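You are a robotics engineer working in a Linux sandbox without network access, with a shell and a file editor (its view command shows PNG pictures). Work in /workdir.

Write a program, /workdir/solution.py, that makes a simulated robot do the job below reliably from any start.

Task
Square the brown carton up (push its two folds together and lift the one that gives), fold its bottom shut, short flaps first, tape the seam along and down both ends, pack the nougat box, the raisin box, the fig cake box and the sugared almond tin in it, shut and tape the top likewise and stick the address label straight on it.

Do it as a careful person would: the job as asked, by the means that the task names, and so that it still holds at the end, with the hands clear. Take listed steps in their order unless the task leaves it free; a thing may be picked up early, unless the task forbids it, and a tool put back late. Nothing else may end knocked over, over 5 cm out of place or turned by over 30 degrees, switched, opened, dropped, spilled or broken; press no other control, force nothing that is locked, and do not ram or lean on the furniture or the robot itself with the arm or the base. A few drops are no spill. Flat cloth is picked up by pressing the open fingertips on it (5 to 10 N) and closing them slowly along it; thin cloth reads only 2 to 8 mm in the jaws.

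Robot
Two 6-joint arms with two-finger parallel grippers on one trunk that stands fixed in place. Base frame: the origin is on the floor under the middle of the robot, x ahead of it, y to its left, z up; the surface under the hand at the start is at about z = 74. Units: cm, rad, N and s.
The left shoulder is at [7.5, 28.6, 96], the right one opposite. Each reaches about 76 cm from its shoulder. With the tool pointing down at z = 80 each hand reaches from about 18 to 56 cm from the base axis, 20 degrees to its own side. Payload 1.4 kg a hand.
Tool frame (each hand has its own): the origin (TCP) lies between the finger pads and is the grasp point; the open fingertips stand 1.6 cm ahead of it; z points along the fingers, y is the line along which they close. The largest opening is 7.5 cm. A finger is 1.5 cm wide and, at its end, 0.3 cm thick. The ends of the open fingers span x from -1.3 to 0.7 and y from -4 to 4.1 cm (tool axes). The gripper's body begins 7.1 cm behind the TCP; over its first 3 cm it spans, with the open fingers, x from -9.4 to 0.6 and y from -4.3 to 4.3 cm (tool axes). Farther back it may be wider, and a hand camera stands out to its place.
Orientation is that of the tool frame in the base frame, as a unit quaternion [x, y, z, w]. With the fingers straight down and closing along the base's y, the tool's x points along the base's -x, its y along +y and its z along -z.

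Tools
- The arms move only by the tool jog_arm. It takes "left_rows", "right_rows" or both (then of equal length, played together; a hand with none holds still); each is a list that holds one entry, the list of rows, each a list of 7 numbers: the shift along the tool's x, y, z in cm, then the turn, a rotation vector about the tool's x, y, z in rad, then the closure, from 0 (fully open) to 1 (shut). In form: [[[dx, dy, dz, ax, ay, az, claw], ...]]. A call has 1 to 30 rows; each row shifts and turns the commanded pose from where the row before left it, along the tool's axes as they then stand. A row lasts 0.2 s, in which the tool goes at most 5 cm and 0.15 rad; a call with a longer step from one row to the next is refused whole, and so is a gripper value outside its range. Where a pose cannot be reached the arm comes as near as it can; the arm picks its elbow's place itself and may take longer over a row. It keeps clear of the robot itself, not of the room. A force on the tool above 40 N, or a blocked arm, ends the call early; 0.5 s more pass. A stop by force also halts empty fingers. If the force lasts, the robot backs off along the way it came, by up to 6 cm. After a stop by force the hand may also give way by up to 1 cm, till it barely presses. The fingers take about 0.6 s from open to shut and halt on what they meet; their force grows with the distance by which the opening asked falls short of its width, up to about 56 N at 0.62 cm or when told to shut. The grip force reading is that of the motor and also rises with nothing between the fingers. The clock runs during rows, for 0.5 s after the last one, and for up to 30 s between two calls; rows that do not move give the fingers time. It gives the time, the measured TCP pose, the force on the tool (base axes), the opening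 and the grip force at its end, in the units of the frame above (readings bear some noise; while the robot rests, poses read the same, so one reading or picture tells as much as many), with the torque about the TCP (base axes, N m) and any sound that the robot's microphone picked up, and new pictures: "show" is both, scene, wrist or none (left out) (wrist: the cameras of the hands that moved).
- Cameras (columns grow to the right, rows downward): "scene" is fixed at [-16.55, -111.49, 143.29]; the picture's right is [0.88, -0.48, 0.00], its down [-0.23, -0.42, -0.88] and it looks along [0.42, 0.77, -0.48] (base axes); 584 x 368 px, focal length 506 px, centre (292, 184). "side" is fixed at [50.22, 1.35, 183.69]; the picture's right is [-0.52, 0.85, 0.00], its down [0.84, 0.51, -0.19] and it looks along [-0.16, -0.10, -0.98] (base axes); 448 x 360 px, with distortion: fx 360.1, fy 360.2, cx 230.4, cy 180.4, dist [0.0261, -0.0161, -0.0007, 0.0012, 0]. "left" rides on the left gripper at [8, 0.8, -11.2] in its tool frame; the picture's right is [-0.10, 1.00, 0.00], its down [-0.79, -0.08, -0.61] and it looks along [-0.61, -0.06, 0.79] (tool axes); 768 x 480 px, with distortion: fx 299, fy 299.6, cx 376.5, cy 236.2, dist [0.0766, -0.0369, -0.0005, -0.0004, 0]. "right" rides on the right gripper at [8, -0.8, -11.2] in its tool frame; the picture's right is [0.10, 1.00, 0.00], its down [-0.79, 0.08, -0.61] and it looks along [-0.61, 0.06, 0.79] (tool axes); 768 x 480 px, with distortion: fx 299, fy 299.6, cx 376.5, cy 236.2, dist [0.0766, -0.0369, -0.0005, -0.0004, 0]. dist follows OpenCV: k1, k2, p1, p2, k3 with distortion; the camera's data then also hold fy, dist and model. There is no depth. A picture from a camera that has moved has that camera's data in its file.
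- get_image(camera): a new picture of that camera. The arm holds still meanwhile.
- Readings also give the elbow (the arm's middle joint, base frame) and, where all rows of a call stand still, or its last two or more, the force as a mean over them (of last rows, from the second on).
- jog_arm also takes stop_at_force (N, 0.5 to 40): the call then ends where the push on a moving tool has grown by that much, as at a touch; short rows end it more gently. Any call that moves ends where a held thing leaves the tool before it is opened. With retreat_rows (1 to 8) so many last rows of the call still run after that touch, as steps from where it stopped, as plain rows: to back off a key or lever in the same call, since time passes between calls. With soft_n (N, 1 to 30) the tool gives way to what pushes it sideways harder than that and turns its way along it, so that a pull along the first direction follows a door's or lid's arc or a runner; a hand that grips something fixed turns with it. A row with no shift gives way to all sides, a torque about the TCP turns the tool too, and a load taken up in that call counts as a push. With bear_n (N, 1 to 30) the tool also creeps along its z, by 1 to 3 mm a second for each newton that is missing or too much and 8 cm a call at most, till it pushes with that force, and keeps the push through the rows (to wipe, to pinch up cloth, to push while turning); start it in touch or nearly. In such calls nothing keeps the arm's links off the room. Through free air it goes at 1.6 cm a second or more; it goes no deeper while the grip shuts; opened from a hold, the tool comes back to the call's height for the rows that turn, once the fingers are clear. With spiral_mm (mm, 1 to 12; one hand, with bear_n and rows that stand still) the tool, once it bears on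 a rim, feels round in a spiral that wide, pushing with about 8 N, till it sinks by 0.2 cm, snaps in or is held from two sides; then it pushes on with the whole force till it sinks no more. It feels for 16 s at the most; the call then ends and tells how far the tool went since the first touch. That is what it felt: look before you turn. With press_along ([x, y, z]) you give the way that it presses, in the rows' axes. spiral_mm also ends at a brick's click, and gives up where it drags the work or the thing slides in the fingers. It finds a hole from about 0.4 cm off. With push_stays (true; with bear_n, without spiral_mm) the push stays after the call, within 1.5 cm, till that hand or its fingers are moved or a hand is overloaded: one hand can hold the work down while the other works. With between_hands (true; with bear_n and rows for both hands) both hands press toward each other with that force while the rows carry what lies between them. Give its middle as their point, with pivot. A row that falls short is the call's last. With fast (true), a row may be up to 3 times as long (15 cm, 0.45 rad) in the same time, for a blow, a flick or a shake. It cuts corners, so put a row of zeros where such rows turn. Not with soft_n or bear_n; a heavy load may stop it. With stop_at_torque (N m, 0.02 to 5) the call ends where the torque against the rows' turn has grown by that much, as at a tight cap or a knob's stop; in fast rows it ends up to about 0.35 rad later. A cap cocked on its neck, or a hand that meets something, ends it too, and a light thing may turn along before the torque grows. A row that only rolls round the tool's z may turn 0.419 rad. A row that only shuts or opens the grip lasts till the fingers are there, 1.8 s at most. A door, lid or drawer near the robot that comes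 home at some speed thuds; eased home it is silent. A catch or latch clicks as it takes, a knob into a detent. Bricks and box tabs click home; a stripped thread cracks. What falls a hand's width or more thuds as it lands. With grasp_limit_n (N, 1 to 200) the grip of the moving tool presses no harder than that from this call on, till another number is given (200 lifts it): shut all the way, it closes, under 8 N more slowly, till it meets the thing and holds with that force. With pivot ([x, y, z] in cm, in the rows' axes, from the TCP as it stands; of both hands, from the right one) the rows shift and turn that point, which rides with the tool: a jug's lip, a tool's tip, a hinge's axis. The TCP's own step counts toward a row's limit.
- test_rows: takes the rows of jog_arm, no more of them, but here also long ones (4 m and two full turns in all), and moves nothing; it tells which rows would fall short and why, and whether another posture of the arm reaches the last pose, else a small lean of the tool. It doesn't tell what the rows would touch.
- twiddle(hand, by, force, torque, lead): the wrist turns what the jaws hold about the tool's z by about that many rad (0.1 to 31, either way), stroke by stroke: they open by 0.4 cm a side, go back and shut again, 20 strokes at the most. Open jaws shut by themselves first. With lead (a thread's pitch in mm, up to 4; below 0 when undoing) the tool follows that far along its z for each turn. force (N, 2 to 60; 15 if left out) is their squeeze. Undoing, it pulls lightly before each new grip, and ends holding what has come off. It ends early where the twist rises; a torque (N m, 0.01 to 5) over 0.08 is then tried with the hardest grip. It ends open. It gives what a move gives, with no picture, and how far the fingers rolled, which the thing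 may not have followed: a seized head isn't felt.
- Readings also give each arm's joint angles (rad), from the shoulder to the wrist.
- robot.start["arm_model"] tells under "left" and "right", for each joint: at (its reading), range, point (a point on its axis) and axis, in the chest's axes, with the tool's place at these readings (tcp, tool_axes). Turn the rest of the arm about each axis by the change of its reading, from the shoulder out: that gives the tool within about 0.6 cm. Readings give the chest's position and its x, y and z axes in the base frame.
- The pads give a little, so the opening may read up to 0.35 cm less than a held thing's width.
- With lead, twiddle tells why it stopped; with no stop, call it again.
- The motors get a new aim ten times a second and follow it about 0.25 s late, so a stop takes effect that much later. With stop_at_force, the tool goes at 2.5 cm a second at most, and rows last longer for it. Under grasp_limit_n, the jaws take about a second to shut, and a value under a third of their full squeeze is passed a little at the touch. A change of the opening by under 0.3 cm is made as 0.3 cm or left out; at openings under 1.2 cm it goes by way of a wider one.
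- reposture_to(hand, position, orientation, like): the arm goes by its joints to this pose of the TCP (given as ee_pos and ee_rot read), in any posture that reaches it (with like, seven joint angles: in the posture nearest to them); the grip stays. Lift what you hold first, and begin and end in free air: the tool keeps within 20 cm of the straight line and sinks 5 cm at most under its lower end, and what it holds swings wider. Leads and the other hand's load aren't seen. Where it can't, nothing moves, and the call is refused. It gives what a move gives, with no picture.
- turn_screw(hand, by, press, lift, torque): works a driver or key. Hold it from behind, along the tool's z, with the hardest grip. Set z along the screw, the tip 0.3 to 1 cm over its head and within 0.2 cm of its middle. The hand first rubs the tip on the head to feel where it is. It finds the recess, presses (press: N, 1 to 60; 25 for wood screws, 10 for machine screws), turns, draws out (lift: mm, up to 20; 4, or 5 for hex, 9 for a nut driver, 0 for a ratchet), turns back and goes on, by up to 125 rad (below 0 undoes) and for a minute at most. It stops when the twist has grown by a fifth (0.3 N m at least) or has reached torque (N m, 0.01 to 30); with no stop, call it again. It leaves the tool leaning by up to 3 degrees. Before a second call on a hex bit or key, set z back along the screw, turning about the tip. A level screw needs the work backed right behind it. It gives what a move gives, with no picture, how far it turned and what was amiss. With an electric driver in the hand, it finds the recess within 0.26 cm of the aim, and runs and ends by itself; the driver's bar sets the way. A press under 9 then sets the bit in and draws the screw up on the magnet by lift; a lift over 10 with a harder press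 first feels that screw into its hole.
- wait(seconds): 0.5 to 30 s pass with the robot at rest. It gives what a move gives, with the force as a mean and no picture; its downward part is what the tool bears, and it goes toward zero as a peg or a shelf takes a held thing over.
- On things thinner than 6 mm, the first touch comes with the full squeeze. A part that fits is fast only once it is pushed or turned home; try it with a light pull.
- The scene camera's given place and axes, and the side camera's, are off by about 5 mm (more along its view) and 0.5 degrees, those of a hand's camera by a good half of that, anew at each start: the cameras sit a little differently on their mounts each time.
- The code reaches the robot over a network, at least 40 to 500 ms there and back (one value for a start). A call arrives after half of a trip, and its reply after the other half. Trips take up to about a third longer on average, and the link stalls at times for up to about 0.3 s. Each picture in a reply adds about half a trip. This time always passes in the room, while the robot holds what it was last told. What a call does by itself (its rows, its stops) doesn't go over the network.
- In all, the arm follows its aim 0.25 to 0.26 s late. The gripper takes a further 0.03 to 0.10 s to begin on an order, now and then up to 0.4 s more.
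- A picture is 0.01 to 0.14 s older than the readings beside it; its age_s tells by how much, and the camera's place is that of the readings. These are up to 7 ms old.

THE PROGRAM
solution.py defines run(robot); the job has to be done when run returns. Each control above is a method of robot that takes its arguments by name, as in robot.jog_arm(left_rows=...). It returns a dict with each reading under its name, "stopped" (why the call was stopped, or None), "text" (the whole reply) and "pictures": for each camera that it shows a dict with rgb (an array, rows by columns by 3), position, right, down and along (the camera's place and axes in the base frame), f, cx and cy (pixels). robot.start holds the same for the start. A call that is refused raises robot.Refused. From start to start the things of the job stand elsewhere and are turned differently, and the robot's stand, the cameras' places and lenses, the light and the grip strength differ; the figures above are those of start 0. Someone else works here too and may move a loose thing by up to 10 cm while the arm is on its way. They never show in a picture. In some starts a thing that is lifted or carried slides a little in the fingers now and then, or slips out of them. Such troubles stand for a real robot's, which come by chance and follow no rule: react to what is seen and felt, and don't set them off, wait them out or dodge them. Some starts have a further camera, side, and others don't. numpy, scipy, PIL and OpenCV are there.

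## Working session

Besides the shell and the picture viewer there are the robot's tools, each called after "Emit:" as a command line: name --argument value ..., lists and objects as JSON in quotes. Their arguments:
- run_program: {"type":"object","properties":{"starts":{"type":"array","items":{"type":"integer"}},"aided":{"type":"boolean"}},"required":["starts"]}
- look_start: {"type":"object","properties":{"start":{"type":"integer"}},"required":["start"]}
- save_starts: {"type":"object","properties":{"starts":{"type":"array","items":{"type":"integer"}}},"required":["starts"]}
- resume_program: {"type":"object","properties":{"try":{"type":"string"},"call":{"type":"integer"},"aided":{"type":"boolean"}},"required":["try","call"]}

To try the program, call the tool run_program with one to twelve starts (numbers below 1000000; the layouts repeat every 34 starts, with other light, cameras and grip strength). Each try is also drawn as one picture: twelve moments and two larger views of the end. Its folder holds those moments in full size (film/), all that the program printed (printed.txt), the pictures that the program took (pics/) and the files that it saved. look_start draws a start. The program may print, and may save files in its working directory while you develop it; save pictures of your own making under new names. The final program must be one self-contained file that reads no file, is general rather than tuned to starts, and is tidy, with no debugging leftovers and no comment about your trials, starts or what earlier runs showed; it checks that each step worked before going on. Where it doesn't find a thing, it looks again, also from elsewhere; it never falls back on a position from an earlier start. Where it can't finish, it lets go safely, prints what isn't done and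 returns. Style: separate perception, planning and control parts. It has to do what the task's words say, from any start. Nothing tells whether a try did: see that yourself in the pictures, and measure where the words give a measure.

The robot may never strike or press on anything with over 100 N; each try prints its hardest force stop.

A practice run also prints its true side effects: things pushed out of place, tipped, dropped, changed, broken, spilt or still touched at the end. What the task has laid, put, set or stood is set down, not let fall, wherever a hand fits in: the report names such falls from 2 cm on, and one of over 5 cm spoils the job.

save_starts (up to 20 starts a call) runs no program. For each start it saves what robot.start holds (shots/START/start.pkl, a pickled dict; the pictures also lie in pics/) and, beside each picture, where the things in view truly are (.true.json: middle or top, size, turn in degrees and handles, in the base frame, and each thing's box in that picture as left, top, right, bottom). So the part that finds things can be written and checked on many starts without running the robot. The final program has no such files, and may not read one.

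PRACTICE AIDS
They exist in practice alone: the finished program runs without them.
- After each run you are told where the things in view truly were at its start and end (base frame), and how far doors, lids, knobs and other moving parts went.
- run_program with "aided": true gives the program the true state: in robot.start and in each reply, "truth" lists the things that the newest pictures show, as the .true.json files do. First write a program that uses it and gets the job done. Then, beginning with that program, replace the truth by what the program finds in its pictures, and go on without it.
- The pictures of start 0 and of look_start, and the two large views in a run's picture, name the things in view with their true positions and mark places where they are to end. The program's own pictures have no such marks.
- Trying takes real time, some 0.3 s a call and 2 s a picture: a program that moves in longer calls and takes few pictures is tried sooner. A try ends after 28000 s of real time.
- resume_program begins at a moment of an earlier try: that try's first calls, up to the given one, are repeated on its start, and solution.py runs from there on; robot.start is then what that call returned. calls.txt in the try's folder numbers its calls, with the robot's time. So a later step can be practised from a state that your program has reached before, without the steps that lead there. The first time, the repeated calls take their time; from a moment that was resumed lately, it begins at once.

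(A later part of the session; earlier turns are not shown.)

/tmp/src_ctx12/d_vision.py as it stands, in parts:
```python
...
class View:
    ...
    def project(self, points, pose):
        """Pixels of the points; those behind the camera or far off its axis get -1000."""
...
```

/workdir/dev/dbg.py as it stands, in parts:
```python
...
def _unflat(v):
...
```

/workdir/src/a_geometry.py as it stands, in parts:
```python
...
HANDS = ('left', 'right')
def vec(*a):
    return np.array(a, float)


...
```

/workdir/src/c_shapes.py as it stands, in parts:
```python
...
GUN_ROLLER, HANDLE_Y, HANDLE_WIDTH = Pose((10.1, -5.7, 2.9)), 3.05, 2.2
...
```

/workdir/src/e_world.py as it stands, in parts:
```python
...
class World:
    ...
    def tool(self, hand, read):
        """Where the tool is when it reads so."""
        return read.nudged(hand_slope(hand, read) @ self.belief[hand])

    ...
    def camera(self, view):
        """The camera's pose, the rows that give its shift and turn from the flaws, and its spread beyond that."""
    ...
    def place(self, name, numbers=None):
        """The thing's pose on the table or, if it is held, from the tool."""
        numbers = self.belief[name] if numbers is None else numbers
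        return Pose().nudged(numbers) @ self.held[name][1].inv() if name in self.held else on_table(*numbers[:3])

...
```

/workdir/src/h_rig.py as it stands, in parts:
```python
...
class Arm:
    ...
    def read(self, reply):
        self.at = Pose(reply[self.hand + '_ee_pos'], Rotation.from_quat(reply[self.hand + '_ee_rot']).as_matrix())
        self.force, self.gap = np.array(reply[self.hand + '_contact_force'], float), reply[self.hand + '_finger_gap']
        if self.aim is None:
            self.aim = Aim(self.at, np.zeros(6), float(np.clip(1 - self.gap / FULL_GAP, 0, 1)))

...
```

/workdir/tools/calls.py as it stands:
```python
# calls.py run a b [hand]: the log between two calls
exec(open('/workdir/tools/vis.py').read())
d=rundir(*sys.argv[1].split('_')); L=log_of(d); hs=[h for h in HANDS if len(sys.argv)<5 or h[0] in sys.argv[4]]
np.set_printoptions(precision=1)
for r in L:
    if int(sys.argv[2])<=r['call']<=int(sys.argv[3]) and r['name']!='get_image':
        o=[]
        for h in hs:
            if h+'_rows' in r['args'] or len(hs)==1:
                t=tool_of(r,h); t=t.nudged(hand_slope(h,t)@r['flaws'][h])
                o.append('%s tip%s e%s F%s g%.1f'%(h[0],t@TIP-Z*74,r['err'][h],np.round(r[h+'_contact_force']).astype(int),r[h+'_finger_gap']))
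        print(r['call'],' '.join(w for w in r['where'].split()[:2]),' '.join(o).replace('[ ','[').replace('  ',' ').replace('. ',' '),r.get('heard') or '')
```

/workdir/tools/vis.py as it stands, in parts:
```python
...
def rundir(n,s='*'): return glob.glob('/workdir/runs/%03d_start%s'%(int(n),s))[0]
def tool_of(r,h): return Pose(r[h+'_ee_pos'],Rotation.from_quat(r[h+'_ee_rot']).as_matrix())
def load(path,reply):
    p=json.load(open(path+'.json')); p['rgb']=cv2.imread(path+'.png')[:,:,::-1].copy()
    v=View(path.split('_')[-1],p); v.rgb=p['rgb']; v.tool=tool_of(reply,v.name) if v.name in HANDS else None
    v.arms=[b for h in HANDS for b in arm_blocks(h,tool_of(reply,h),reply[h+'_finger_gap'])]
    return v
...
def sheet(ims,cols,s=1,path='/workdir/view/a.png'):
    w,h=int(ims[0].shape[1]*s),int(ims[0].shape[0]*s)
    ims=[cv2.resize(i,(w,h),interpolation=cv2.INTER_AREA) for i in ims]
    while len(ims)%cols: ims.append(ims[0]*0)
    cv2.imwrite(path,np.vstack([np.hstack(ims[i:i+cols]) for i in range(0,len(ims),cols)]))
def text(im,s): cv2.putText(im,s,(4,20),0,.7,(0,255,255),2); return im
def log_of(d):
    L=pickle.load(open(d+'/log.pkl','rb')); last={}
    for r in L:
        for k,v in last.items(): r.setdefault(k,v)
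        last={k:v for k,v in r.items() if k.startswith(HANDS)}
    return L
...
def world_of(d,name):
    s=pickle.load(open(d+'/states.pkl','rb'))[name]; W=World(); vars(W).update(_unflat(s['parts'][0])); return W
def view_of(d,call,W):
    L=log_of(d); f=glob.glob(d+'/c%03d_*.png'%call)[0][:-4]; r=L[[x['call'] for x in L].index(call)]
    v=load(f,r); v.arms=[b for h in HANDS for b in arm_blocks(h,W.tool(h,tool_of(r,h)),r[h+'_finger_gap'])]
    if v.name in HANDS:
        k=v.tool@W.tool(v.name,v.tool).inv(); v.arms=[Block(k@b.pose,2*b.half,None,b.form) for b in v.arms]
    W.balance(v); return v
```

```bash
cd /workdir && cut -c1-230 runs/104_start42/trace.txt | grep -v heard; python3 tools/tape.py 104 322 385
```

```text
#293 == mark 10 sim 0 real 264
#293 >> tape the bottom
#298 see gun rss [49.1 -42.3 9.7] -> [49.1 -42.3 9.7] 86 0.76 TRUE [46.1 -43.6 76.9] y10.0 t0 0s
#316 see carton lrss [47.2 -12.4 1.4 -3 88.5 49.4 87.4 51.6] -> [47.2 -12.3 1.7 -3.2 87.4 48.1 87.7 50.1] 122 0.78 TRUE [47.4 -12.1 86.4] yaw 2 sh -2 up[88 47 88 51] low[nan nan -0 nan] gun [0.5 0 -0 0.3 -1 0.1] 54 0.61 0s
#334 see carton lrss [46.7 -12.3 1.7 -3.2 90 88 90 88 ] -> [46.8 -12.4 2.2 -3.4 90 87.4 90 88.6] 93 0.75 TRUE [47 -12.1 86.7] yaw 2 sh -1 up[90 88 90 90] low[nan nan -0 1] gun [0.3 0.1 0.2 0 -0.5 0.3] 52 0.62 0s
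#345 see carton lrss [46.8 -12.4 2.2 -3.4 90 88 90 88 ] -> [47.1 -12.3 1.6 -2.6 90 87.7 89.6 89.3] 100 0.78 TRUE [47.4 -12.1 86.4] yaw 2 sh -1 up[90 90 90 90] low[nan 0 -0 1] gun [0.3 0 0.1 -0.4 -0.2 0.1] 42 0.62 0s
#360 see carton lss [54.2 -12.1 1.6 -2.6 90 88 90 88 ] -> [54.6 -12.2 1.5 -2.1 90 87.7 90 86 ] 82 0.70 TRUE [55 -12.1 86.4] yaw 1 sh -1 up[90 90 90 90] low[nan 0 -0 1] 0s
#373 see carton lss [54.7 -12.2 1.5 -2.1 90 87.7 90 86 ] -> [54.7 -12.2 1.2 -1.7 90 87.2 90 85.6] 94 0.79 TRUE [55 -12 86.4] yaw 2 sh -1 up[90 90 90 90] low[nan 0 -0 nan] 0s
#373 == mark 11 sim 694 real 513
#373 >> put the tape gun back
#380 == mark 12 sim 713 real 533
#380 >> lay it on its end
#386 see carton lrss [54.7 -12.2 1.2 -1.7 90 87.2 90 85.6] -> [54.7 -12.2 1.2 -1.9 90 88.9 89.9 85.2] 133 0.80 TRUE [55 -12 86.4] yaw 2 sh -1 up[90 90 90 90] low[nan 0 -0 1] 0s
#402 see carton lrss [49.1 -4 -0 ] -> [48.7 -3.9 -0.2] 110 0.77 TRUE [48.9 -3.8 85.4] z-axis -180/0 sh 1 T[1 1 -0 0] B[90 90 90 90] 0s
#402 == mark 13 sim 755 real 580
#402 >> stand it top up
#410 see carton lrss [48.7 -3.9 -0.2] -> [48.7 -3.9 -0.2] 132 0.84 TRUE [48.8 -3.8 85.4] z-axis -180/0 sh 1 T[1 1 -0 0] B[nan 90 nan 90] 0s
#433 see carton lrss [44 -4 10 0 0 0 0 0] -> [43.3 -4 5.1 0.2 1.1 1.1 1.1 -0.7] 124 0.81 TRUE [43.6 -3.9 79 ] yaw -174 sh 1 up[1 -1 -1 -1] low[nan 90 nan 90] 0s
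#433 == mark 14 sim 825 real 673
#433 >> pack the nougat box
#438 see carton rss [43.3 -4 5.1 0.2 1.1 1.1 1.1 -0.7] -> [43.3 -4 5.4 0.1 0.6 1.3 1.1 0.5] 120 0.86 TRUE [43.6 -3.9 79 ] yaw -174 sh 1 up[1 -1 -1 -1] low[90 90 nan nan] 0s
#454 see nougat box lss [39.4 37.2 82.3] -> [39.2 37.3 82.3] 37 0.83 TRUE [39.6 37.1 75.2] y-98.0 t0 0s
#468 see carton lss [40 -2.5 55 0.1 0.6 1.3 1.1 0.5] -> [39.9 -2.8 54.8 0.8 -1.2 -0 3.5 2.2] 82 0.79 TRUE [40.2 -2.6 79 ] yaw -126 sh 1 up[1 0 -1 -1] low[90 90 nan nan] nougat box [-0.4 0.1 0.5 -0.2 2.2 0.5] 26 0.79 0s
#478 == mark 15 sim 910 real 756
#478 >> pack the fig cake box
#482 see fig cake box lss [29 38.5 90.3] -> [28.6 38.3 90.3] 26 0.80 TRUE [28.9 38.2 75.5] y-90.0 t0 0s
#494 see carton lss [39.9 -2.8 54.8 0.8 -1.2 -0 3.5 2.2] -> [39.9 -2.8 54.9 0.6 -2 -0.6 3.4 -0.1] 98 0.83 TRUE [40.2 -2.5 79 ] yaw -126 sh 1 up[1 0 -1 -1] low[90 90 nan nan] fig cake box [0 0.1 0.2 -0.1 1.6 0.1] 26 0.85 0s
#504 == mark 16 sim 959 real 814
#504 >> pack the raisin box
#508 see raisin box lss [32.7 23.4 22.1] -> [32.5 23.6 22 ] 26 0.91 TRUE [32.9 23.4 75.8] y22.0 t0 0s
#518 !! stopped in row 9 (left hand): the held thing left the tool; the commanded pose is now the measured one approach:2048 pack:2353 insist:2000
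#518 TROUBLE stopped in row 9 (left hand): the held thing left the tool; the commanded pose is now the measured one approach:2048 pack:2353 insist:2000 TRUE [39.9 -2.3 79 ] yaw -125 sh 1 up[1 0 -1 -1] low[nan 90 90 90]
#518 RETRY after None
#518 END 16 pack the raisin box SystemError('out of patience') run:2701 insist:2004 _dback:2690
#518 == mark end sim 984 real 835
322 tape c[47.4 -12.1] y2 tip-0.2 roller[15 -0.3 2.6] fl[73 68.] gun[0.1 0.4 0.1] s38 F[-1 0 -5] l18.9 
323 tape c[47.4 -12.1] y2 tip-0.2 roller[15 -0.3 2.7] fl[90 88.] gun[0.1 0.4 0.1] s38 F[-1 1 -4] l17.1 
324 y_far_leg c[47.4 -12.1] y2 tip-0.2 roller[14.3 -0.2 0.3] fl[90 88.] gun[0.2 0.4 0.1] s31 F[0 0 -4] l17.1 
325 y_far_leg c[47.5 -12.1] y2 tip-0.1 roller[13.8 -0.2 -6.8] fl[90 88.] gun[0.1 0.5 0.1] s21 F[-2 1 -5] l17.1 
326 y_far_leg c[47.5 -12.1] y2 tip-0.1 roller[14.4 -0.3 -5.6] fl[90 88.] gun[0.3 0.3 -0.3] s22 F[-4 1 -4] l17.1 
327 y_far_leg c[47.5 -12.1] y2 tip-0.1 roller[13.4 -0.3 -5.6] fl[90 88.] gun[0.2 0.3 -0.3] s20 F[-2 1 -4] l17.1 
328 y_far_leg c[47.1 -12.1] y2 tip1.6 roller[12.9 -0.2 -6 ] fl[90 88.] gun[0.3 0.3 -0.3] s20 F[4 0 -3] l17.2 
329 y_far_leg c[47 -12.1] y2 tip1.8 roller[12.9 -0.2 -4.8] fl[90 88.] gun[0.4 0.3 -0.4] s22 F[6 0 -3] l17.2 
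330 y_far_leg c[47 -12.1] y2 tip1.7 roller[12.4 -0.3 -1.8] fl[90 88.] gun[0.4 0.2 -0.4] s28 F[5 0 -3] l17.2 
335 y_far_leg c[47.4 -12.1] y2 tip-0.2 roller[11.7 -0.6 1.3] fl[89 88.] gun[0.3 0.4 -0.2] s34 F[2 0 -4] l17.2 
336 y_far_leg c[47.4 -12.1] y2 tip-0.2 roller[10.4 -0.5 2.3] fl[90 88.] gun[0.3 0.5 -0.2] s36 F[3 0 -4] l17.2 
337 y_far_leg c[47.4 -12.1] y2 tip-0.2 roller[9.9 -0.6 2.2] fl[90 88.] gun[0.3 0.5 -0.1] s36 F[2 0 -3] l17.2 
338 lay_seam c[47.4 -12.1] y2 tip-0.1 roller[8.8 -0.5 1.7] fl[90 90.] gun[0.3 0.4 0 ] s36 F[1 0 0] l17.1 rip
339 lay_seam c[47.4 -12.1] y2 tip-0.1 roller[6 -0.6 1.6] fl[90 90.] gun[0.2 0.6 0.2] s34 F[3 -1 4] l17.1 rip
340 lay_seam c[47.4 -12.1] y2 tip-0.1 roller[2.4 -0.1 1.3] fl[90 90.] gun[0.1 0.3 0.5] s30 F[3 0 4] l17.1 rip
341 _far_half c[47.4 -12.1] y2 tip-0.1 roller[2.4 -0.1 1.3] fl[90 90.] gun[0.1 0.3 0.5] s30 F[2 -1 5] l21.4 
346 lay_seam c[47.3 -12.1] y2 tip-0.0 roller[-2.5 0.1 1.3] fl[90 90.] gun[0.2 0.1 0.4] s38 F[2 1 4] l21.4 rip, rip
347 lay_seam c[47.3 -12.1] y2 tip-0.0 roller[-7.1 -0.2 1.2] fl[90 90.] gun[0.1 0.1 0.4] s46 F[2 0 4] l21.4 rip
348 lay_seam c[47.3 -12.1] y2 tip-0.0 roller[-10.8 -0.2  1.3] fl[90 90.] gun[0.1 0.1 0.3] s49 F[1 0 4] l21.4 rip
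349 near_half c[47.3 -12.1] y2 tip-0.1 roller[-14.7 -0.4 -2.4] fl[90 90.] gun[0.1 -0.1 0.1] s45 F[2 -1 -3] l21.4 
350 near_half c[47.3 -12.1] y2 tip-0.1 roller[-14.8 -0.6 -4.7] fl[90 90.] gun[0 0 0.1] s43 F[0 0 -3] l21.4 
351 near_half c[47.3 -12.1] y2 tip-0.1 roller[-13.8 -0.2 -3.4] fl[90 90.] gun[0.1 -0  0.1] s43 F[-1 0 -4] l21.4 
352 near_half c[47.3 -12.1] y2 tip-0.1 roller[-13  -0.2 -1.9] fl[90 90.] gun[0.1 -0  0.1] s43 F[-1 0 -5] l21.4 
353 near_half c[48.4 -12.2] y2 tip-0.0 roller[-12.9 -0.4 -1.2] fl[90 90.] gun[0.1 0.1 0.1] s46 F[-1 0 -5] l21.4 
354 near_half c[51.7 -12.1] y2 tip-0.0 roller[-12.9 -0.8 -0.8] fl[90 90.] gun[0 0.3 0.1] s54 F[-1 1 -4] l21.4 
355 _near_leg c[53.8 -12.1] y2 tip-0.0 roller[-12.9 -0.3 -3.8] fl[90 90.] gun[0.1 0.3 0 ] s55 F[0 0 -4] l21.4 
356 _near_leg c[54.9 -12 ] y1 tip-0.0 roller[-13  -0.1 -2 ] fl[90 90.] gun[0.2 0.1 -0 ] s56 F[-2 0 -5] l21.4 
357 _near_leg c[55 -12.1] y2 tip-0.0 roller[-13  -0.1 -2 ] fl[90 90.] gun[0.2 0.2 0 ] s56 F[-1 0 -5] l21.1 
361 _near_leg c[55 -12.] y2 tip-0.2 roller[-13  -0.1 -2 ] fl[90 90.] gun[0.1 0.1 -0 ] s56 F[-1 0 -4] l19.6 
362 _near_leg c[55 -12.1] y2 tip-0.2 roller[-13  0  -1.9] fl[90 90.] gun[0.1 0.1 -0 ] s56 F[0 0 -5] l17.0 
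363 _near_leg c[55 -12.1] y2 tip-0.1 roller[-12.9 -0.1 -2.3] fl[90 90.] gun[0 0.3 0 ] s56 F[-2 0 -4] l17.0 
364 _near_leg c[55 -12.1] y2 tip-0.1 roller[-12.9 -0.3 -4.2] fl[90 90.] gun[0.1 0.3 -0 ] s56 F[-2 -1 -3] l17.0 
365 _near_leg c[55 -12.1] y2 tip-0.1 roller[-12.9 -0.3 -5.7] fl[90 90.] gun[0.1 0.3 0 ] s56 F[-2 -1 -2] l17.0 
366 _near_leg c[55 -12.1] y2 tip-0.1 roller[-12.8 -0  -5.6] fl[90 90.] gun[0.1 0.3 0 ] s45 F[-4 1 -5] l17.0 
367 _near_leg c[55 -12.] y2 tip-0.2 roller[-12.9 -0  -5.5] fl[90 90.] gun[0 0.3 0 ] s38 F[-4 1 -4] l17.0 snap
368 _near_leg c[55 -12.] y2 tip-0.1 roller[-17.2 -0.1 -6 ] fl[90 90.] gun[0.1 0.3 0.1] s35 F[1 0 -4] l17.0 
369 _near_leg c[55 -12.] y2 tip-0.1 roller[-17.5 -0.2  0.7] fl[90 90.] gun[0.1 0.2 0 ] s35 F[0 0 -4] l17.0 
370 _near_leg c[55 -12.] y2 tip-0.1 roller[-17.5 -0.2  0.8] fl[90 90.] gun[0.1 0.2 -0 ] s35 F[0 0 -5] l27.2 
374 set_down c[55 -12.] y2 tip-0.1 roller[ 3.6 -34.7 -8.6] fl[90 90.] gun[0.5 0.3 0.1] s80 F[0 0 -4] l27.2 
375 lower c[55 -12.] y2 tip-0.1 roller[ 3.4 -34.7 -13.7] fl[90 90.] gun[0.5 0.3 0.2] s80 F[0 0 -3] l27.2 
376 lower c[55 -12.] y2 tip-0.1 roller[ 3.2 -34.2 -14 ] fl[90 90.] gun[0.3 0 0.1] s80 F[-2 1 -5] l27.2 
377 lower c[55 -12.] y2 tip-0.1 roller[ 3.8 -34.5 -14.4] fl[90 90.] gun[0.4 0 0.1] s80 F[-1 0 -1] l27.2 
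378 lower c[55 -12.] y2 tip-0.1 roller[ 3.7 -34.7 -14.6] fl[90 90.] gun[0.5 0.1 0.2] s80 F[-1 0 3] l27.2 
379 set_down c[55 -12.] y2 tip-0.1 roller[ 3.6 -34.7 -14.9] fl[90 90.] gun[0.6 0.1 0.4] s80 F[-1 0 0] l27.2 
380 set_down c[55 -12.] y2 tip-0.1 roller[ 2 -35.1 -8.5] fl[90 90.] gun[2.2 0.6 -5.8] s81 F[1 0 -1] l27.2 
381 approach c[55 -12.] y2 tip-0.1 roller[ 2 -35.1 -8.4] fl[90 90.] gun[2.2 0.6 -5.9] s81 F[1 0 0] l13.7 
382 approach c[55 -12.] y2 tip-0.0 roller[-2.3 -6.9 7.6] fl[90 90.] gun[ 5.2 -23.7 -14.4] s42 F[-2 0 0] l13.7 
```

View /workdir/runs/104_start42/film.png

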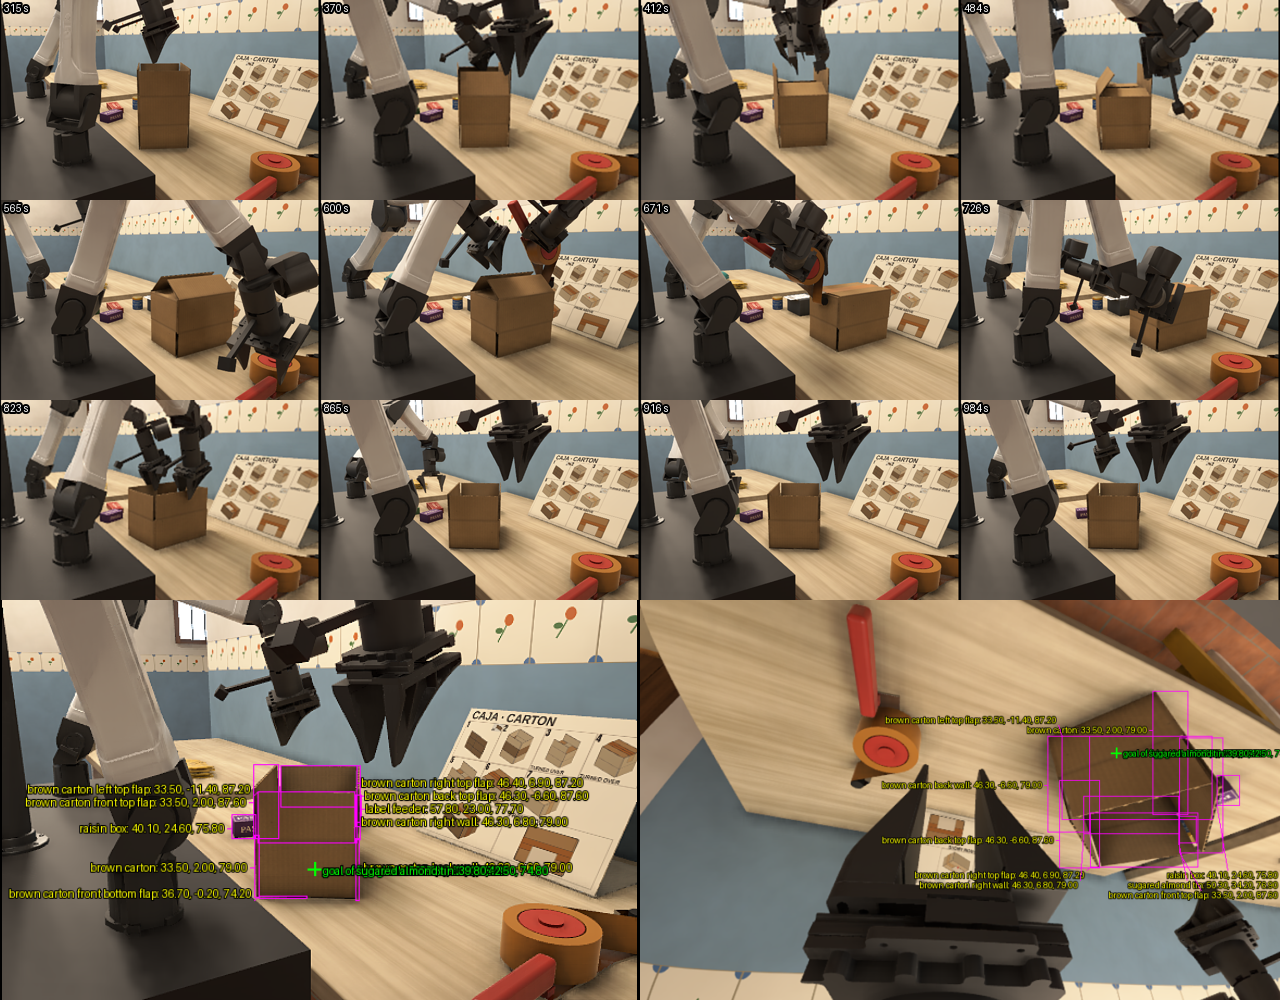

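```bash
cd /workdir; python3 tools/calls.py 104 509 518 l | cut -c1-120; cat > /tmp/a.py <<'E'
exec(open('/workdir/tools/vis.py').read())
d=rundir(104); L=log_of(d)
for r in L:
    if r['call'] in (461,462,463,490,491,515,516,517,518): print(r['call'],r['left_finger_gap'],r['left_gripper_force'],r.get('heard'),[t['centre'] for t in r['truth'] if 'raisin' in t['name']])
print([f.split('/')[-1] for f in sorted(glob.glob(d+'/c[3-5]*.png'))][14:])
rd=lambda n:cv2.imread(d+'/'+n+'.png')
E
python3 /tmp/a.py
```

```text
509 approach:2053 take:2289 l tip[35.9 24.7 8.7] e[-0.1 0.3 -0 ] F[3 1 0] g7.5 
510 approach:2053 take:2289 l tip[35.7 25  8.7] e[0.1 -0 -0 ] F[1 1 0] g7.5 
511 take:2290 take_goods:2323 l tip[35 24.8 4.5] e[0.1 -0.1 -0 ] F[0 0 0] g7.5 
512 take:2290 take_goods:2323 l tip[34.9 24.7 4.4] e[0.1 -0  0.1] F[0 0 0] g7.5 
513 take:2290 take_goods:2323 l tip[34.9 24.6 4.3] e[0.2 0 0.2] F[-2 0 0] g7.5 
514 take:2291 take_goods:2323 l tip[35 24.5 2.1] e[-0.2 0.1 -0.3] F[0 0 0] g7.5 
515 take:2291 take_goods:2323 l tip[34.9 24.5 1.8] e[-0.1 0.1 -0 ] F[0 0 1] g7.5 
516 take:2292 take_goods:2323 l tip[34.9 24.5 1.7] e[-0.1 0.1 0.1] F[0 2 2] g4.9 
517 take:2296 take_goods:2323 l tip[35.2 24.4 9.6] e[-0.3 0.2 0.2] F[0 0 -2] g4.9 
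518 approach:2048 pack:2353 l tip[46.5 21.3 20 ] e[0 0 0.] F[3 -1 0] g3.5 thud
461 7.49 0.2 None [[32.9, 23.4, 75.8]]
462 7.49 0.1 None [[32.9, 23.4, 75.8]]
463 5.06 11.5 None [[32.9, 23.4, 75.8]]
490 4.82 12.9 None [[32.9, 23.4, 75.8]]
491 4.82 12.6 None [[32.9, 23.4, 75.8]]
515 7.49 0.0 None [[32.9, 23.4, 75.8]]
516 4.92 15.2 None [[32.8, 23.5, 75.8]]
517 4.92 15.2 None [[33.1, 23.5, 83.5]]
518 3.48 0.0 thud [[40.1, 24.6, 75.8]]
['c360_side.png', 'c371_left.png', 'c372_scene.png', 'c373_side.png', 'c383_left.png', 'c384_right.png', 'c385_scene.png', 'c386_side.png', 'c399_left.png', 'c400_right.png', 'c401_scene.png', 'c402_side.png', 'c407_left.png', 'c408_right.png', 'c409_scene.png', 'c410_side.png', 'c430_left.png', 'c431_right.png', 'c432_scene.png', 'c433_side.png', 'c436_right.png', 'c437_scene.png', 'c438_side.png', 'c452_left.png', 'c453_scene.png', 'c454_side.png', 'c466_left.png', 'c467_scene.png', 'c468_side.png', 'c480_left.png', 'c481_scene.png', 'c482_side.png', 'c492_left.png', 'c493_scene.png', 'c494_side.png', 'c506_left.png', 'c507_scene.png', 'c508_side.png']
```

```bash
cd /workdir && cat > /tmp/a.py <<'E'
exec(open('/workdir/tools/vis.py').read())
d=rundir(104); W=world_of(d,'15'); ims=[]
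for c,p in ((371,(47,-12,88)),(385,(52,-12,86)),(402,(48.7,-4,96)),(437,(43,-4,80)),(454,(45,5,79)),(506,(45,5,79))):
    v=view_of(d,c,W); u=v.project(vec(*p)[None],W.camera(v)[0])[0].astype(int); h=150 if v.name in HANDS else 70
    im=np.pad(v.rgb[:,:,::-1],((300,300),(300,300),(0,0)))[u[1]+300-h:u[1]+300+h,u[0]+300-h:u[0]+300+h]
    ims.append(text(cv2.resize((255*(im/255.)**0.7).astype(np.uint8),(450,450),interpolation=cv2.INTER_CUBIC),str(c)))
sheet(ims,3)
E
python3 /tmp/a.py
```

```text
(no output)
```

View /workdir/view/a.png

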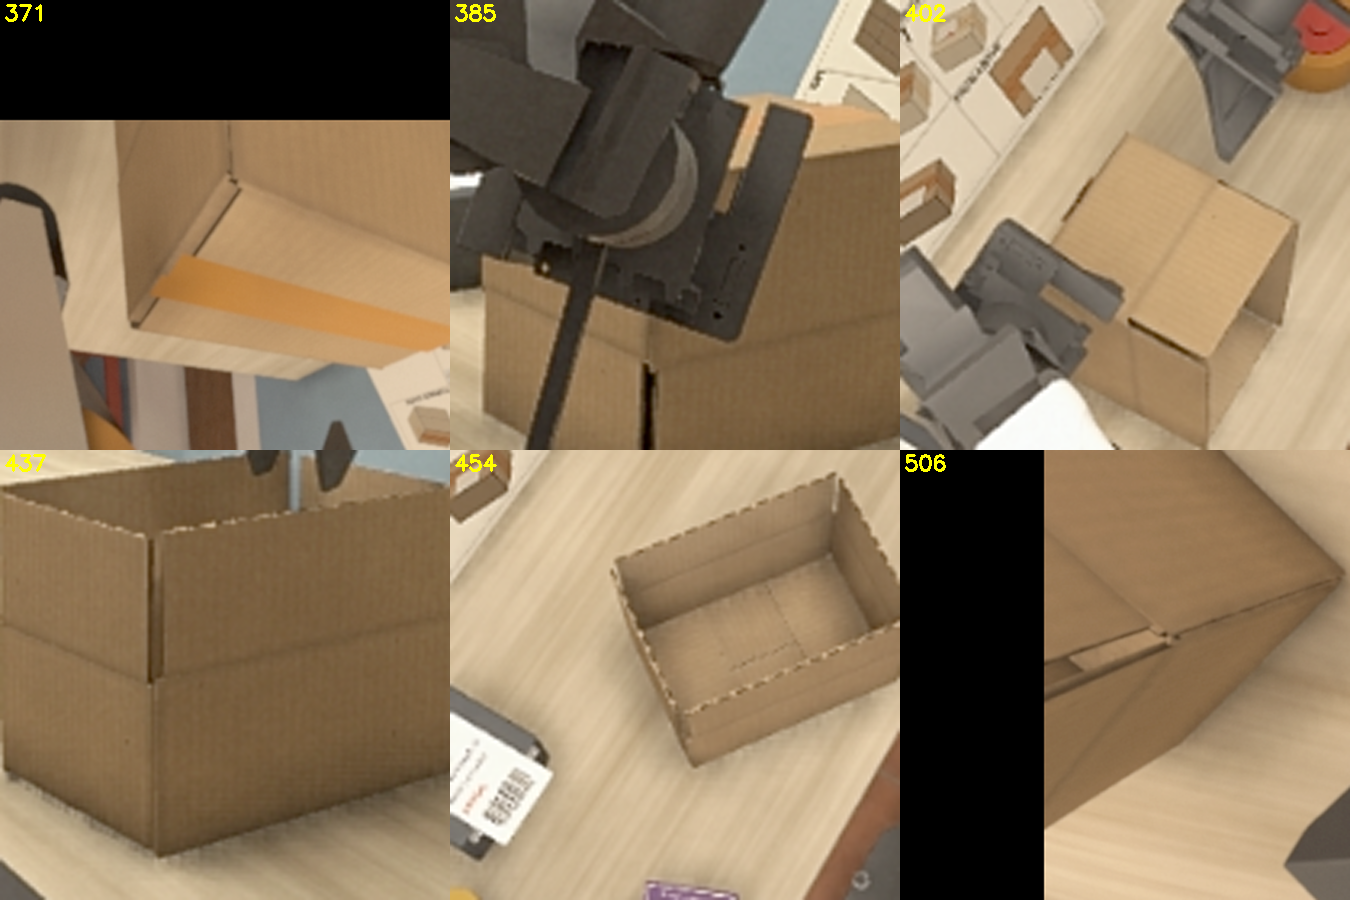

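```bash
cd /workdir && for r in 076 078 093; do echo $r; grep -E "read" runs/${r}_*/printed.txt | sed -E 's/W8[0-9] B[^c]*c\[/c[/; s/x\[[^|]*\|//' | cut -c1-170 | tail -9; done; ls runs/093_start*/ runs/095_start*/ runs/094_start*/ | tr '\n' ' ' | cut -c1-1500
```

```text
076
  read [  0.1 -10.8  19. ] true [  0.2 -10.5  19.1] phi 52 rip #209 roll c[49.7 -10.3 86.4]  r[26 -10.4 109.6] e[-0.1 -0.1 0.3] F[1 -2 5]
  read [  0.  -13.3  16.3] true [  0.2 -13.3  15.9] phi 55  #211 edge c[50.1 -10.3 86.4]  r[22.4 -10.4 105.9] e[-0.2 0 -0.3] F[1 0 -4]
  read [ -0.1 -13.1  16. ] true [ -0.4 -13.1  15.6] phi 67  #212 pushed c[56.5 -9.9 86.4]  r[26.7 -10.3 102.1] e[-0.1 -0 -0.2] F[-1 -0 -3]
  read [  0.6 -11.9  17.4] true [  0.3 -12.   17.3] phi 69  #217 wall c[56.5 -10.1 86.4]  r[26.2 -11.3 103.2] e[0.5 -0 0.2] F[-1 1 -3]
  read [  0.8 -11.9  12.8] true [  0.9 -11.9  12.8] phi 70  #218 down c[56.5 -10.1 86.4]  r[26.1 -11.4 98.2] e[0.3 -0.2 0.2] F[-1 0 -3]
  read [  0.6 -11.9  12.9] true [  0.8 -11.8  13. ] phi 61  #219 tilt c[56.5 -10.1 86.4]  r[28.2 -11.2 101.2] e[-0 -0.1 0.2] F[-1 0 -5]
  read [  0.5 -11.9  12.4] true [  0.7 -11.8  12.6] phi 50  #220 tilt c[56.5 -10.1 86.4]  r[31 -11 103.4] e[0.1 -0 -0.1] F[-2 -0 -5]
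  read [  0.4 -12.1  12.5] true [  0.4 -11.9  12.9] phi 41 snap #221 tilt c[56.5 -10.1 86.4]  r[33.7 -10.7 105.5] e[0 -0 0.1] F[-4 1 -4]
  read [ -0.1 -17.1  11.7] true [  0.2 -16.7  12.1] phi 38  #222 off c[56.5 -10.1 86.4]  r[30 -10.9 105.4] e[-0.5 0 -0.1] F[2 1 -3]
078
  read [  0.3 -12.6  16.6] true [  0.3 -12.6  16.6] phi 65  #217 wall c[56.5 -10.1 86.4]  r[27.3 -11.2 104.5] e[0.2 0 -0.2] F[-3 1 -6]
  read [  0.3 -11.3  16.5] true [ -0.2 -11.2  16.6] phi 68 rip #218 down c[57.9 -9.8 86.4]  r[28.1 -11.2 103.7] e[0.4 -0.1 0.7] F[-3 0 -3]
  read [  0.3 -11.3  13.7] true [ -0.2 -11.3  13.8] phi 67  #219 down c[57.9 -9.8 86.4]  r[28.2 -11.2 101 ] e[-0.1 -0.2 0 ] F[-3 -1 -3]
  read [ -0.1 -11.2  11. ] true [ -0.2 -11.3  10.9] phi 65 rip #220 down c[57.9 -9.8 86.4]  r[28.5 -11 98.7] e[-0.4 0 -0.3] F[-5 -1 -2]
  read [ -0.  -11.4  11.5] true [ -0.2 -11.3  11.8] phi 50  #221 tilt c[57.9 -9.8 86.4]  r[32.6 -10.8 103.2] e[-0.1 0 0.1] F[-4 -0 -5]
  read [ -0.3 -11.8  11.2] true [ -0.5 -11.6  11.4] phi 42 snap #222 tilt c[57.9 -9.7 86.4]  r[34.9 -10.6 104.4] e[-0.1 0 -0 ] F[-5 -1 -4]
  read [ -0.7 -12.1  11.6] true [ -0.8 -11.7  12. ] phi 35  #223 tilt c[57.9 -9.7 86.4]  r[37 -10.3 106 ] e[-0.4 0.1 0.4] F[-6 -1 -2]
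  read [ -0.  -16.8  18.9] true [  0.1 -16.5  19.3] phi 33  #225 off c[57.9 -9.7 86.4]  r[32.8 -10.9 113.4] e[0 -0.1 -0.3] F[0 1 -5]
093
  read [ -0.1 -12.8   8.3] true [  0.2 -12.9   7.8] phi 42  #518 edge c[47.1 -11.7 79 ]  r[24.6 -11 100.2] e[1.2 0.5 0.6] F[-0 -0 -6]
  read [ 0.2 -8.7  9.1] true [ 0.3 -8.9  8.5] phi 50  #520 push c[51 -11.6 79 ]  r[26.3 -11.1 99.4] e[1.7 0.4 1.5] F[-2 1 -3]
  read [  0.2 -12.9   7.3] true [ -0.2 -13.1   6.6] phi 53  #521 pushed c[53.8 -11.5 79 ]  r[28.3 -11 96.9] e[0.2 0.3 -0.1] F[-4 1 -4]
  read [  0.4 -12.7   7.5] true [  0.5 -12.7   7.2] phi 53  #526 wall c[53.8 -11.5 79 ]  r[28.5 -10.4 97.6] e[0.5 0.3 0.1] F[-3 -0 -5]
  read [ -0.  -12.7   5.9] true [  0.  -12.7   5.7] phi 52 rip #527 down c[53.8 -11.5 79 ]  r[28.8 -10.1 96.3] e[0.2 0.6 -0 ] F[-4 0 -4]
  read [ -0.1 -12.6   4. ] true [  0.2 -12.8   3.8] phi 50 snap, rip #528 down c[53.9 -11.5 79 ]  r[29.3 -10.1 94.6] e[0.4 0.7 0.1] F[-4 -0 -2]
  read [ -0.1 -12.7   4.6] true [  0.  -12.7   4.6] phi 39 rip, snap #529 tilt c[54.2 -11.6 79 ]  r[32.7 -10.4 97.4] e[0.4 0.4 0.5] F[-6 1 -5]
  read [ -0.7 -13.1   4.9] true [ -0.6 -13.    5.1] phi 30  #530 tilt c[54.2 -11.6 79 ]  r[35.2 -10.2 98.7] e[0.6 0.4 0.8] F[-8 1 -4]
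  read [  0.2 -15.6  12.5] true [  0.8 -15.2  12.6] phi 34  #532 off c[54.2 -11.6 79 ]  r[31.5 -10.8 105.9] e[1.1 -0.1 0.5] F[-0 -0 -4]
runs/093_start42/: c513_scene.json c513_scene.png c514_scene.json c514_scene.png c516_scene.json c516_scene.png c517_scene.json c517_scene.png c518_scene.json c518_scene.png c520_scene.json c520_scene.png c521_scene.json c521_scene.png c525_scene.json c525_scene.png c526_scene.json c526_scene.png c527_scene.json c527_scene.png c528_scene.json c528_scene.png c529_scene.json c529_scene.png c530_scene.json c530_scene.png c532_scene.json c532_scene.png c533_left.json c533_left.png c533_scene.json c533_scene.png c537_scene.json c537_scene.png c540_right.json c540_right.png c540_scene.json c540_scene.png c543_left.json c543_left.png c545_left.json c545_left.png c547_left.json c547_left.png c548_right.json c548_right.png c549_scene.json c549_scene.png calls.txt film film.png log.pkl pics printed.txt solution.py states.pkl  runs/094_start42/: c542_left.json c542_left.png c543_left.json c543_left.png c549_left.json c549_left.png c550_left.json c550_left.png c551_right.json c551_right.png c552_left.json c552_left.png c552_scene.json c552_scene.png c553_right.json c553_right.png c554_left.json c554_left.png c554_scene.json c554_scene.png c555_right.json c555_right.png c556_left.json c556_left.png c556_scene.json c556_scene.png c557_right.json c557_right.png c558_left.json c558_left.png c558_scene.json c558_scene.png c559_right.json c559_right.png c560_left.json c560_left.png c560_scene.json c560_scene.png c561_right.json c561_right.png calls.txt film film.png log.pkl pics printed.txt so
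```

```bash
cd /workdir && cat > /tmp/a.py <<'E'
exec(open('/workdir/tools/vis.py').read())
d=rundir(104); W=world_of(d,'15'); ims=[]; K=W.place('carton')
g=lambda im:(255*(im/255.)**0.7).astype(np.uint8)
for c in (452,480,506):
    v=view_of(d,c,W); im=g(v.rgb[:,:,::-1]).copy()
    for s in (1,-1):
        p=v.project(K@np.array([(s*11.35,y,z) for y,z in ((-2.4,0),(2.4,0),(2.4,5.5),(-2.4,5.5))]),W.camera(v)[0])
        for q in p: cv2.circle(im,tuple(np.clip(q,-999,1999).astype(int).tolist()),2,(0,255,0) if s>0 else (0,0,255),-1)
    ims.append(text(im,str(c)))
for n in ('c543_left','c545_left','c547_left','c548_right','c549_scene','c533_left'): ims.append(text(g(cv2.resize(cv2.imread(rundir(93)+'/'+n+'.png'),(768,480))),n))
sheet(ims,3,0.68)
E
python3 /tmp/a.py
```

```text
(no output)
```

View /workdir/view/a.png

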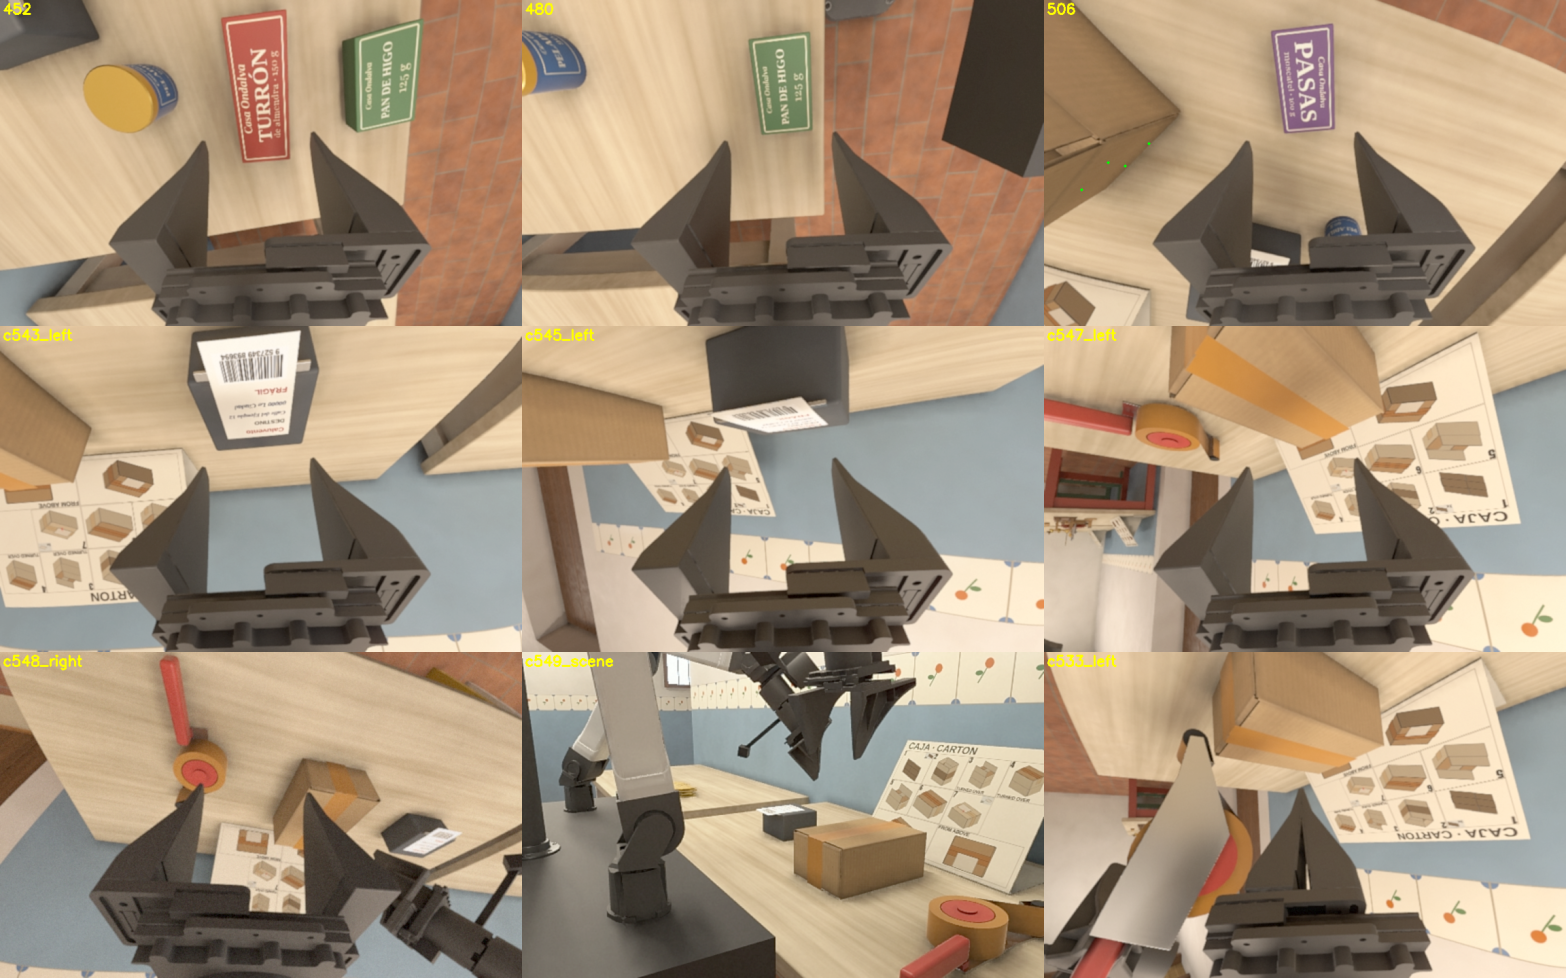

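```bash
cd /workdir && ls runs/076_start*/ runs/078_start*/ | grep png | tr '\n' ' '; cat > /tmp/a.py <<'E'
exec(open('/workdir/tools/vis.py').read())
g=lambda im:(255*(im/255.)**0.7).astype(np.uint8); ims=[]
def crop(run,n,x,y,h):
    im=cv2.imread(rundir(run)+'/'+n+'.png'); im=np.pad(im,((300,300),(300,300),(0,0)))[y+300-h:y+300+h,x+300-h:x+300+h]
    ims.append(text(cv2.resize(g(im),(450,450),interpolation=cv2.INTER_CUBIC),'%d %s'%(run,n)))
d=rundir(104); W=world_of(d,'11')
for c,p,h in ((358,(43,-12,90),130),(359,(43,-12,90),45),(372,(43,-12,90),45),(333,(58,-12,90),45)):
    v=view_of(d,c,W); u=v.project(vec(*p)[None],W.camera(v)[0])[0].astype(int); crop(104,'c%d_%s'%(c,v.name),*u,h)
    if c==372: U=u
for run,n in ((76,'c218_scene'),(76,'c222_scene'),(78,'c219_scene'),(78,'c225_scene')): crop(run,n,U[0]+8,U[1],45)
sheet(ims,4,0.9)
E
python3 /tmp/a.py
```

```text
c194_scene.png c196_scene.png c197_scene.png c198_scene.png c199_scene.png c201_scene.png c203_scene.png c204_scene.png c205_scene.png c206_scene.png c207_scene.png c208_scene.png c209_scene.png c211_scene.png c212_scene.png c216_scene.png c217_scene.png c218_scene.png c219_scene.png c220_scene.png c221_scene.png c222_scene.png film.png c217_scene.png c218_scene.png c219_scene.png c220_scene.png c221_scene.png c222_scene.png c223_scene.png c225_scene.png c226_left.png c226_scene.png c230_scene.png c233_right.png c233_scene.png film.png 
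```

View /workdir/view/a.png

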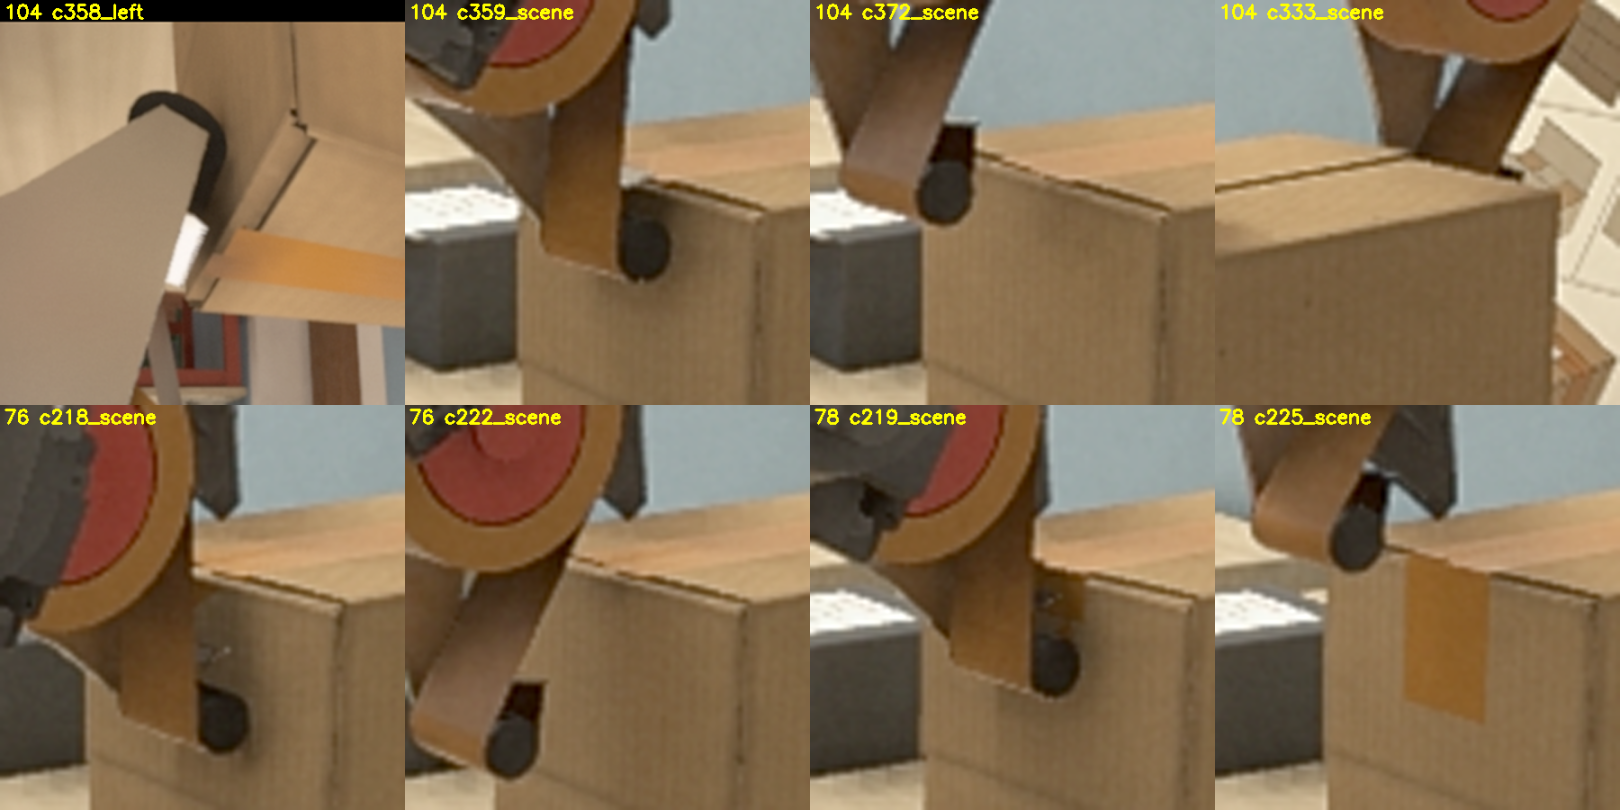

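```bash
cd /workdir && cat > /tmp/a.py <<'E'
exec(open('/workdir/tools/vis.py').read())
d=rundir(104); L=log_of(d); W=_unflat(pickle.load(open(d+'/fit360.pkl','rb')))[0]; ims=[]
for c,z in ((358,-2.9),(371,-2.9),(342,-2.9)):
    v=view_of(d,c,W); r=[x for x in L if x['call']==c][0]; G=W.tool('right',tool_of(r,'right'))@W.place('gun')@GUN_ROLLER
    k=24; xs=np.arange(-19,4,1/k); ys=np.arange(13,-5,-1/k)
    P=np.stack(np.meshgrid(xs,ys,z),-1)[:,:,0]; uv=v.project((G@P.reshape(-1,3)),W.camera(v)[0]).reshape(*P.shape[:2],2).astype(np.float32)
    im=cv2.remap((255*(v.rgb[:,:,::-1]/255.)**0.7).astype(np.uint8),uv[...,0],uv[...,1],cv2.INTER_CUBIC)
    px=lambda x,y:(int((x+19)*k),int((13-y)*k))
    for x in range(-18,4,2):
        for y in range(-4,13,2): cv2.circle(im,px(x,y),1,(0,255,0) if x and y else (0,0,255),-1)
    cv2.circle(im,px(0,0),int(1.25*k),(0,255,255),1); cv2.circle(im,px(-10.1,5.7),int(5.4*k),(0,255,255),1)
    ims.append(text(im,str(c)))
sheet(ims,3,0.95)
E
python3 /tmp/a.py
```

```text
(no output)
```

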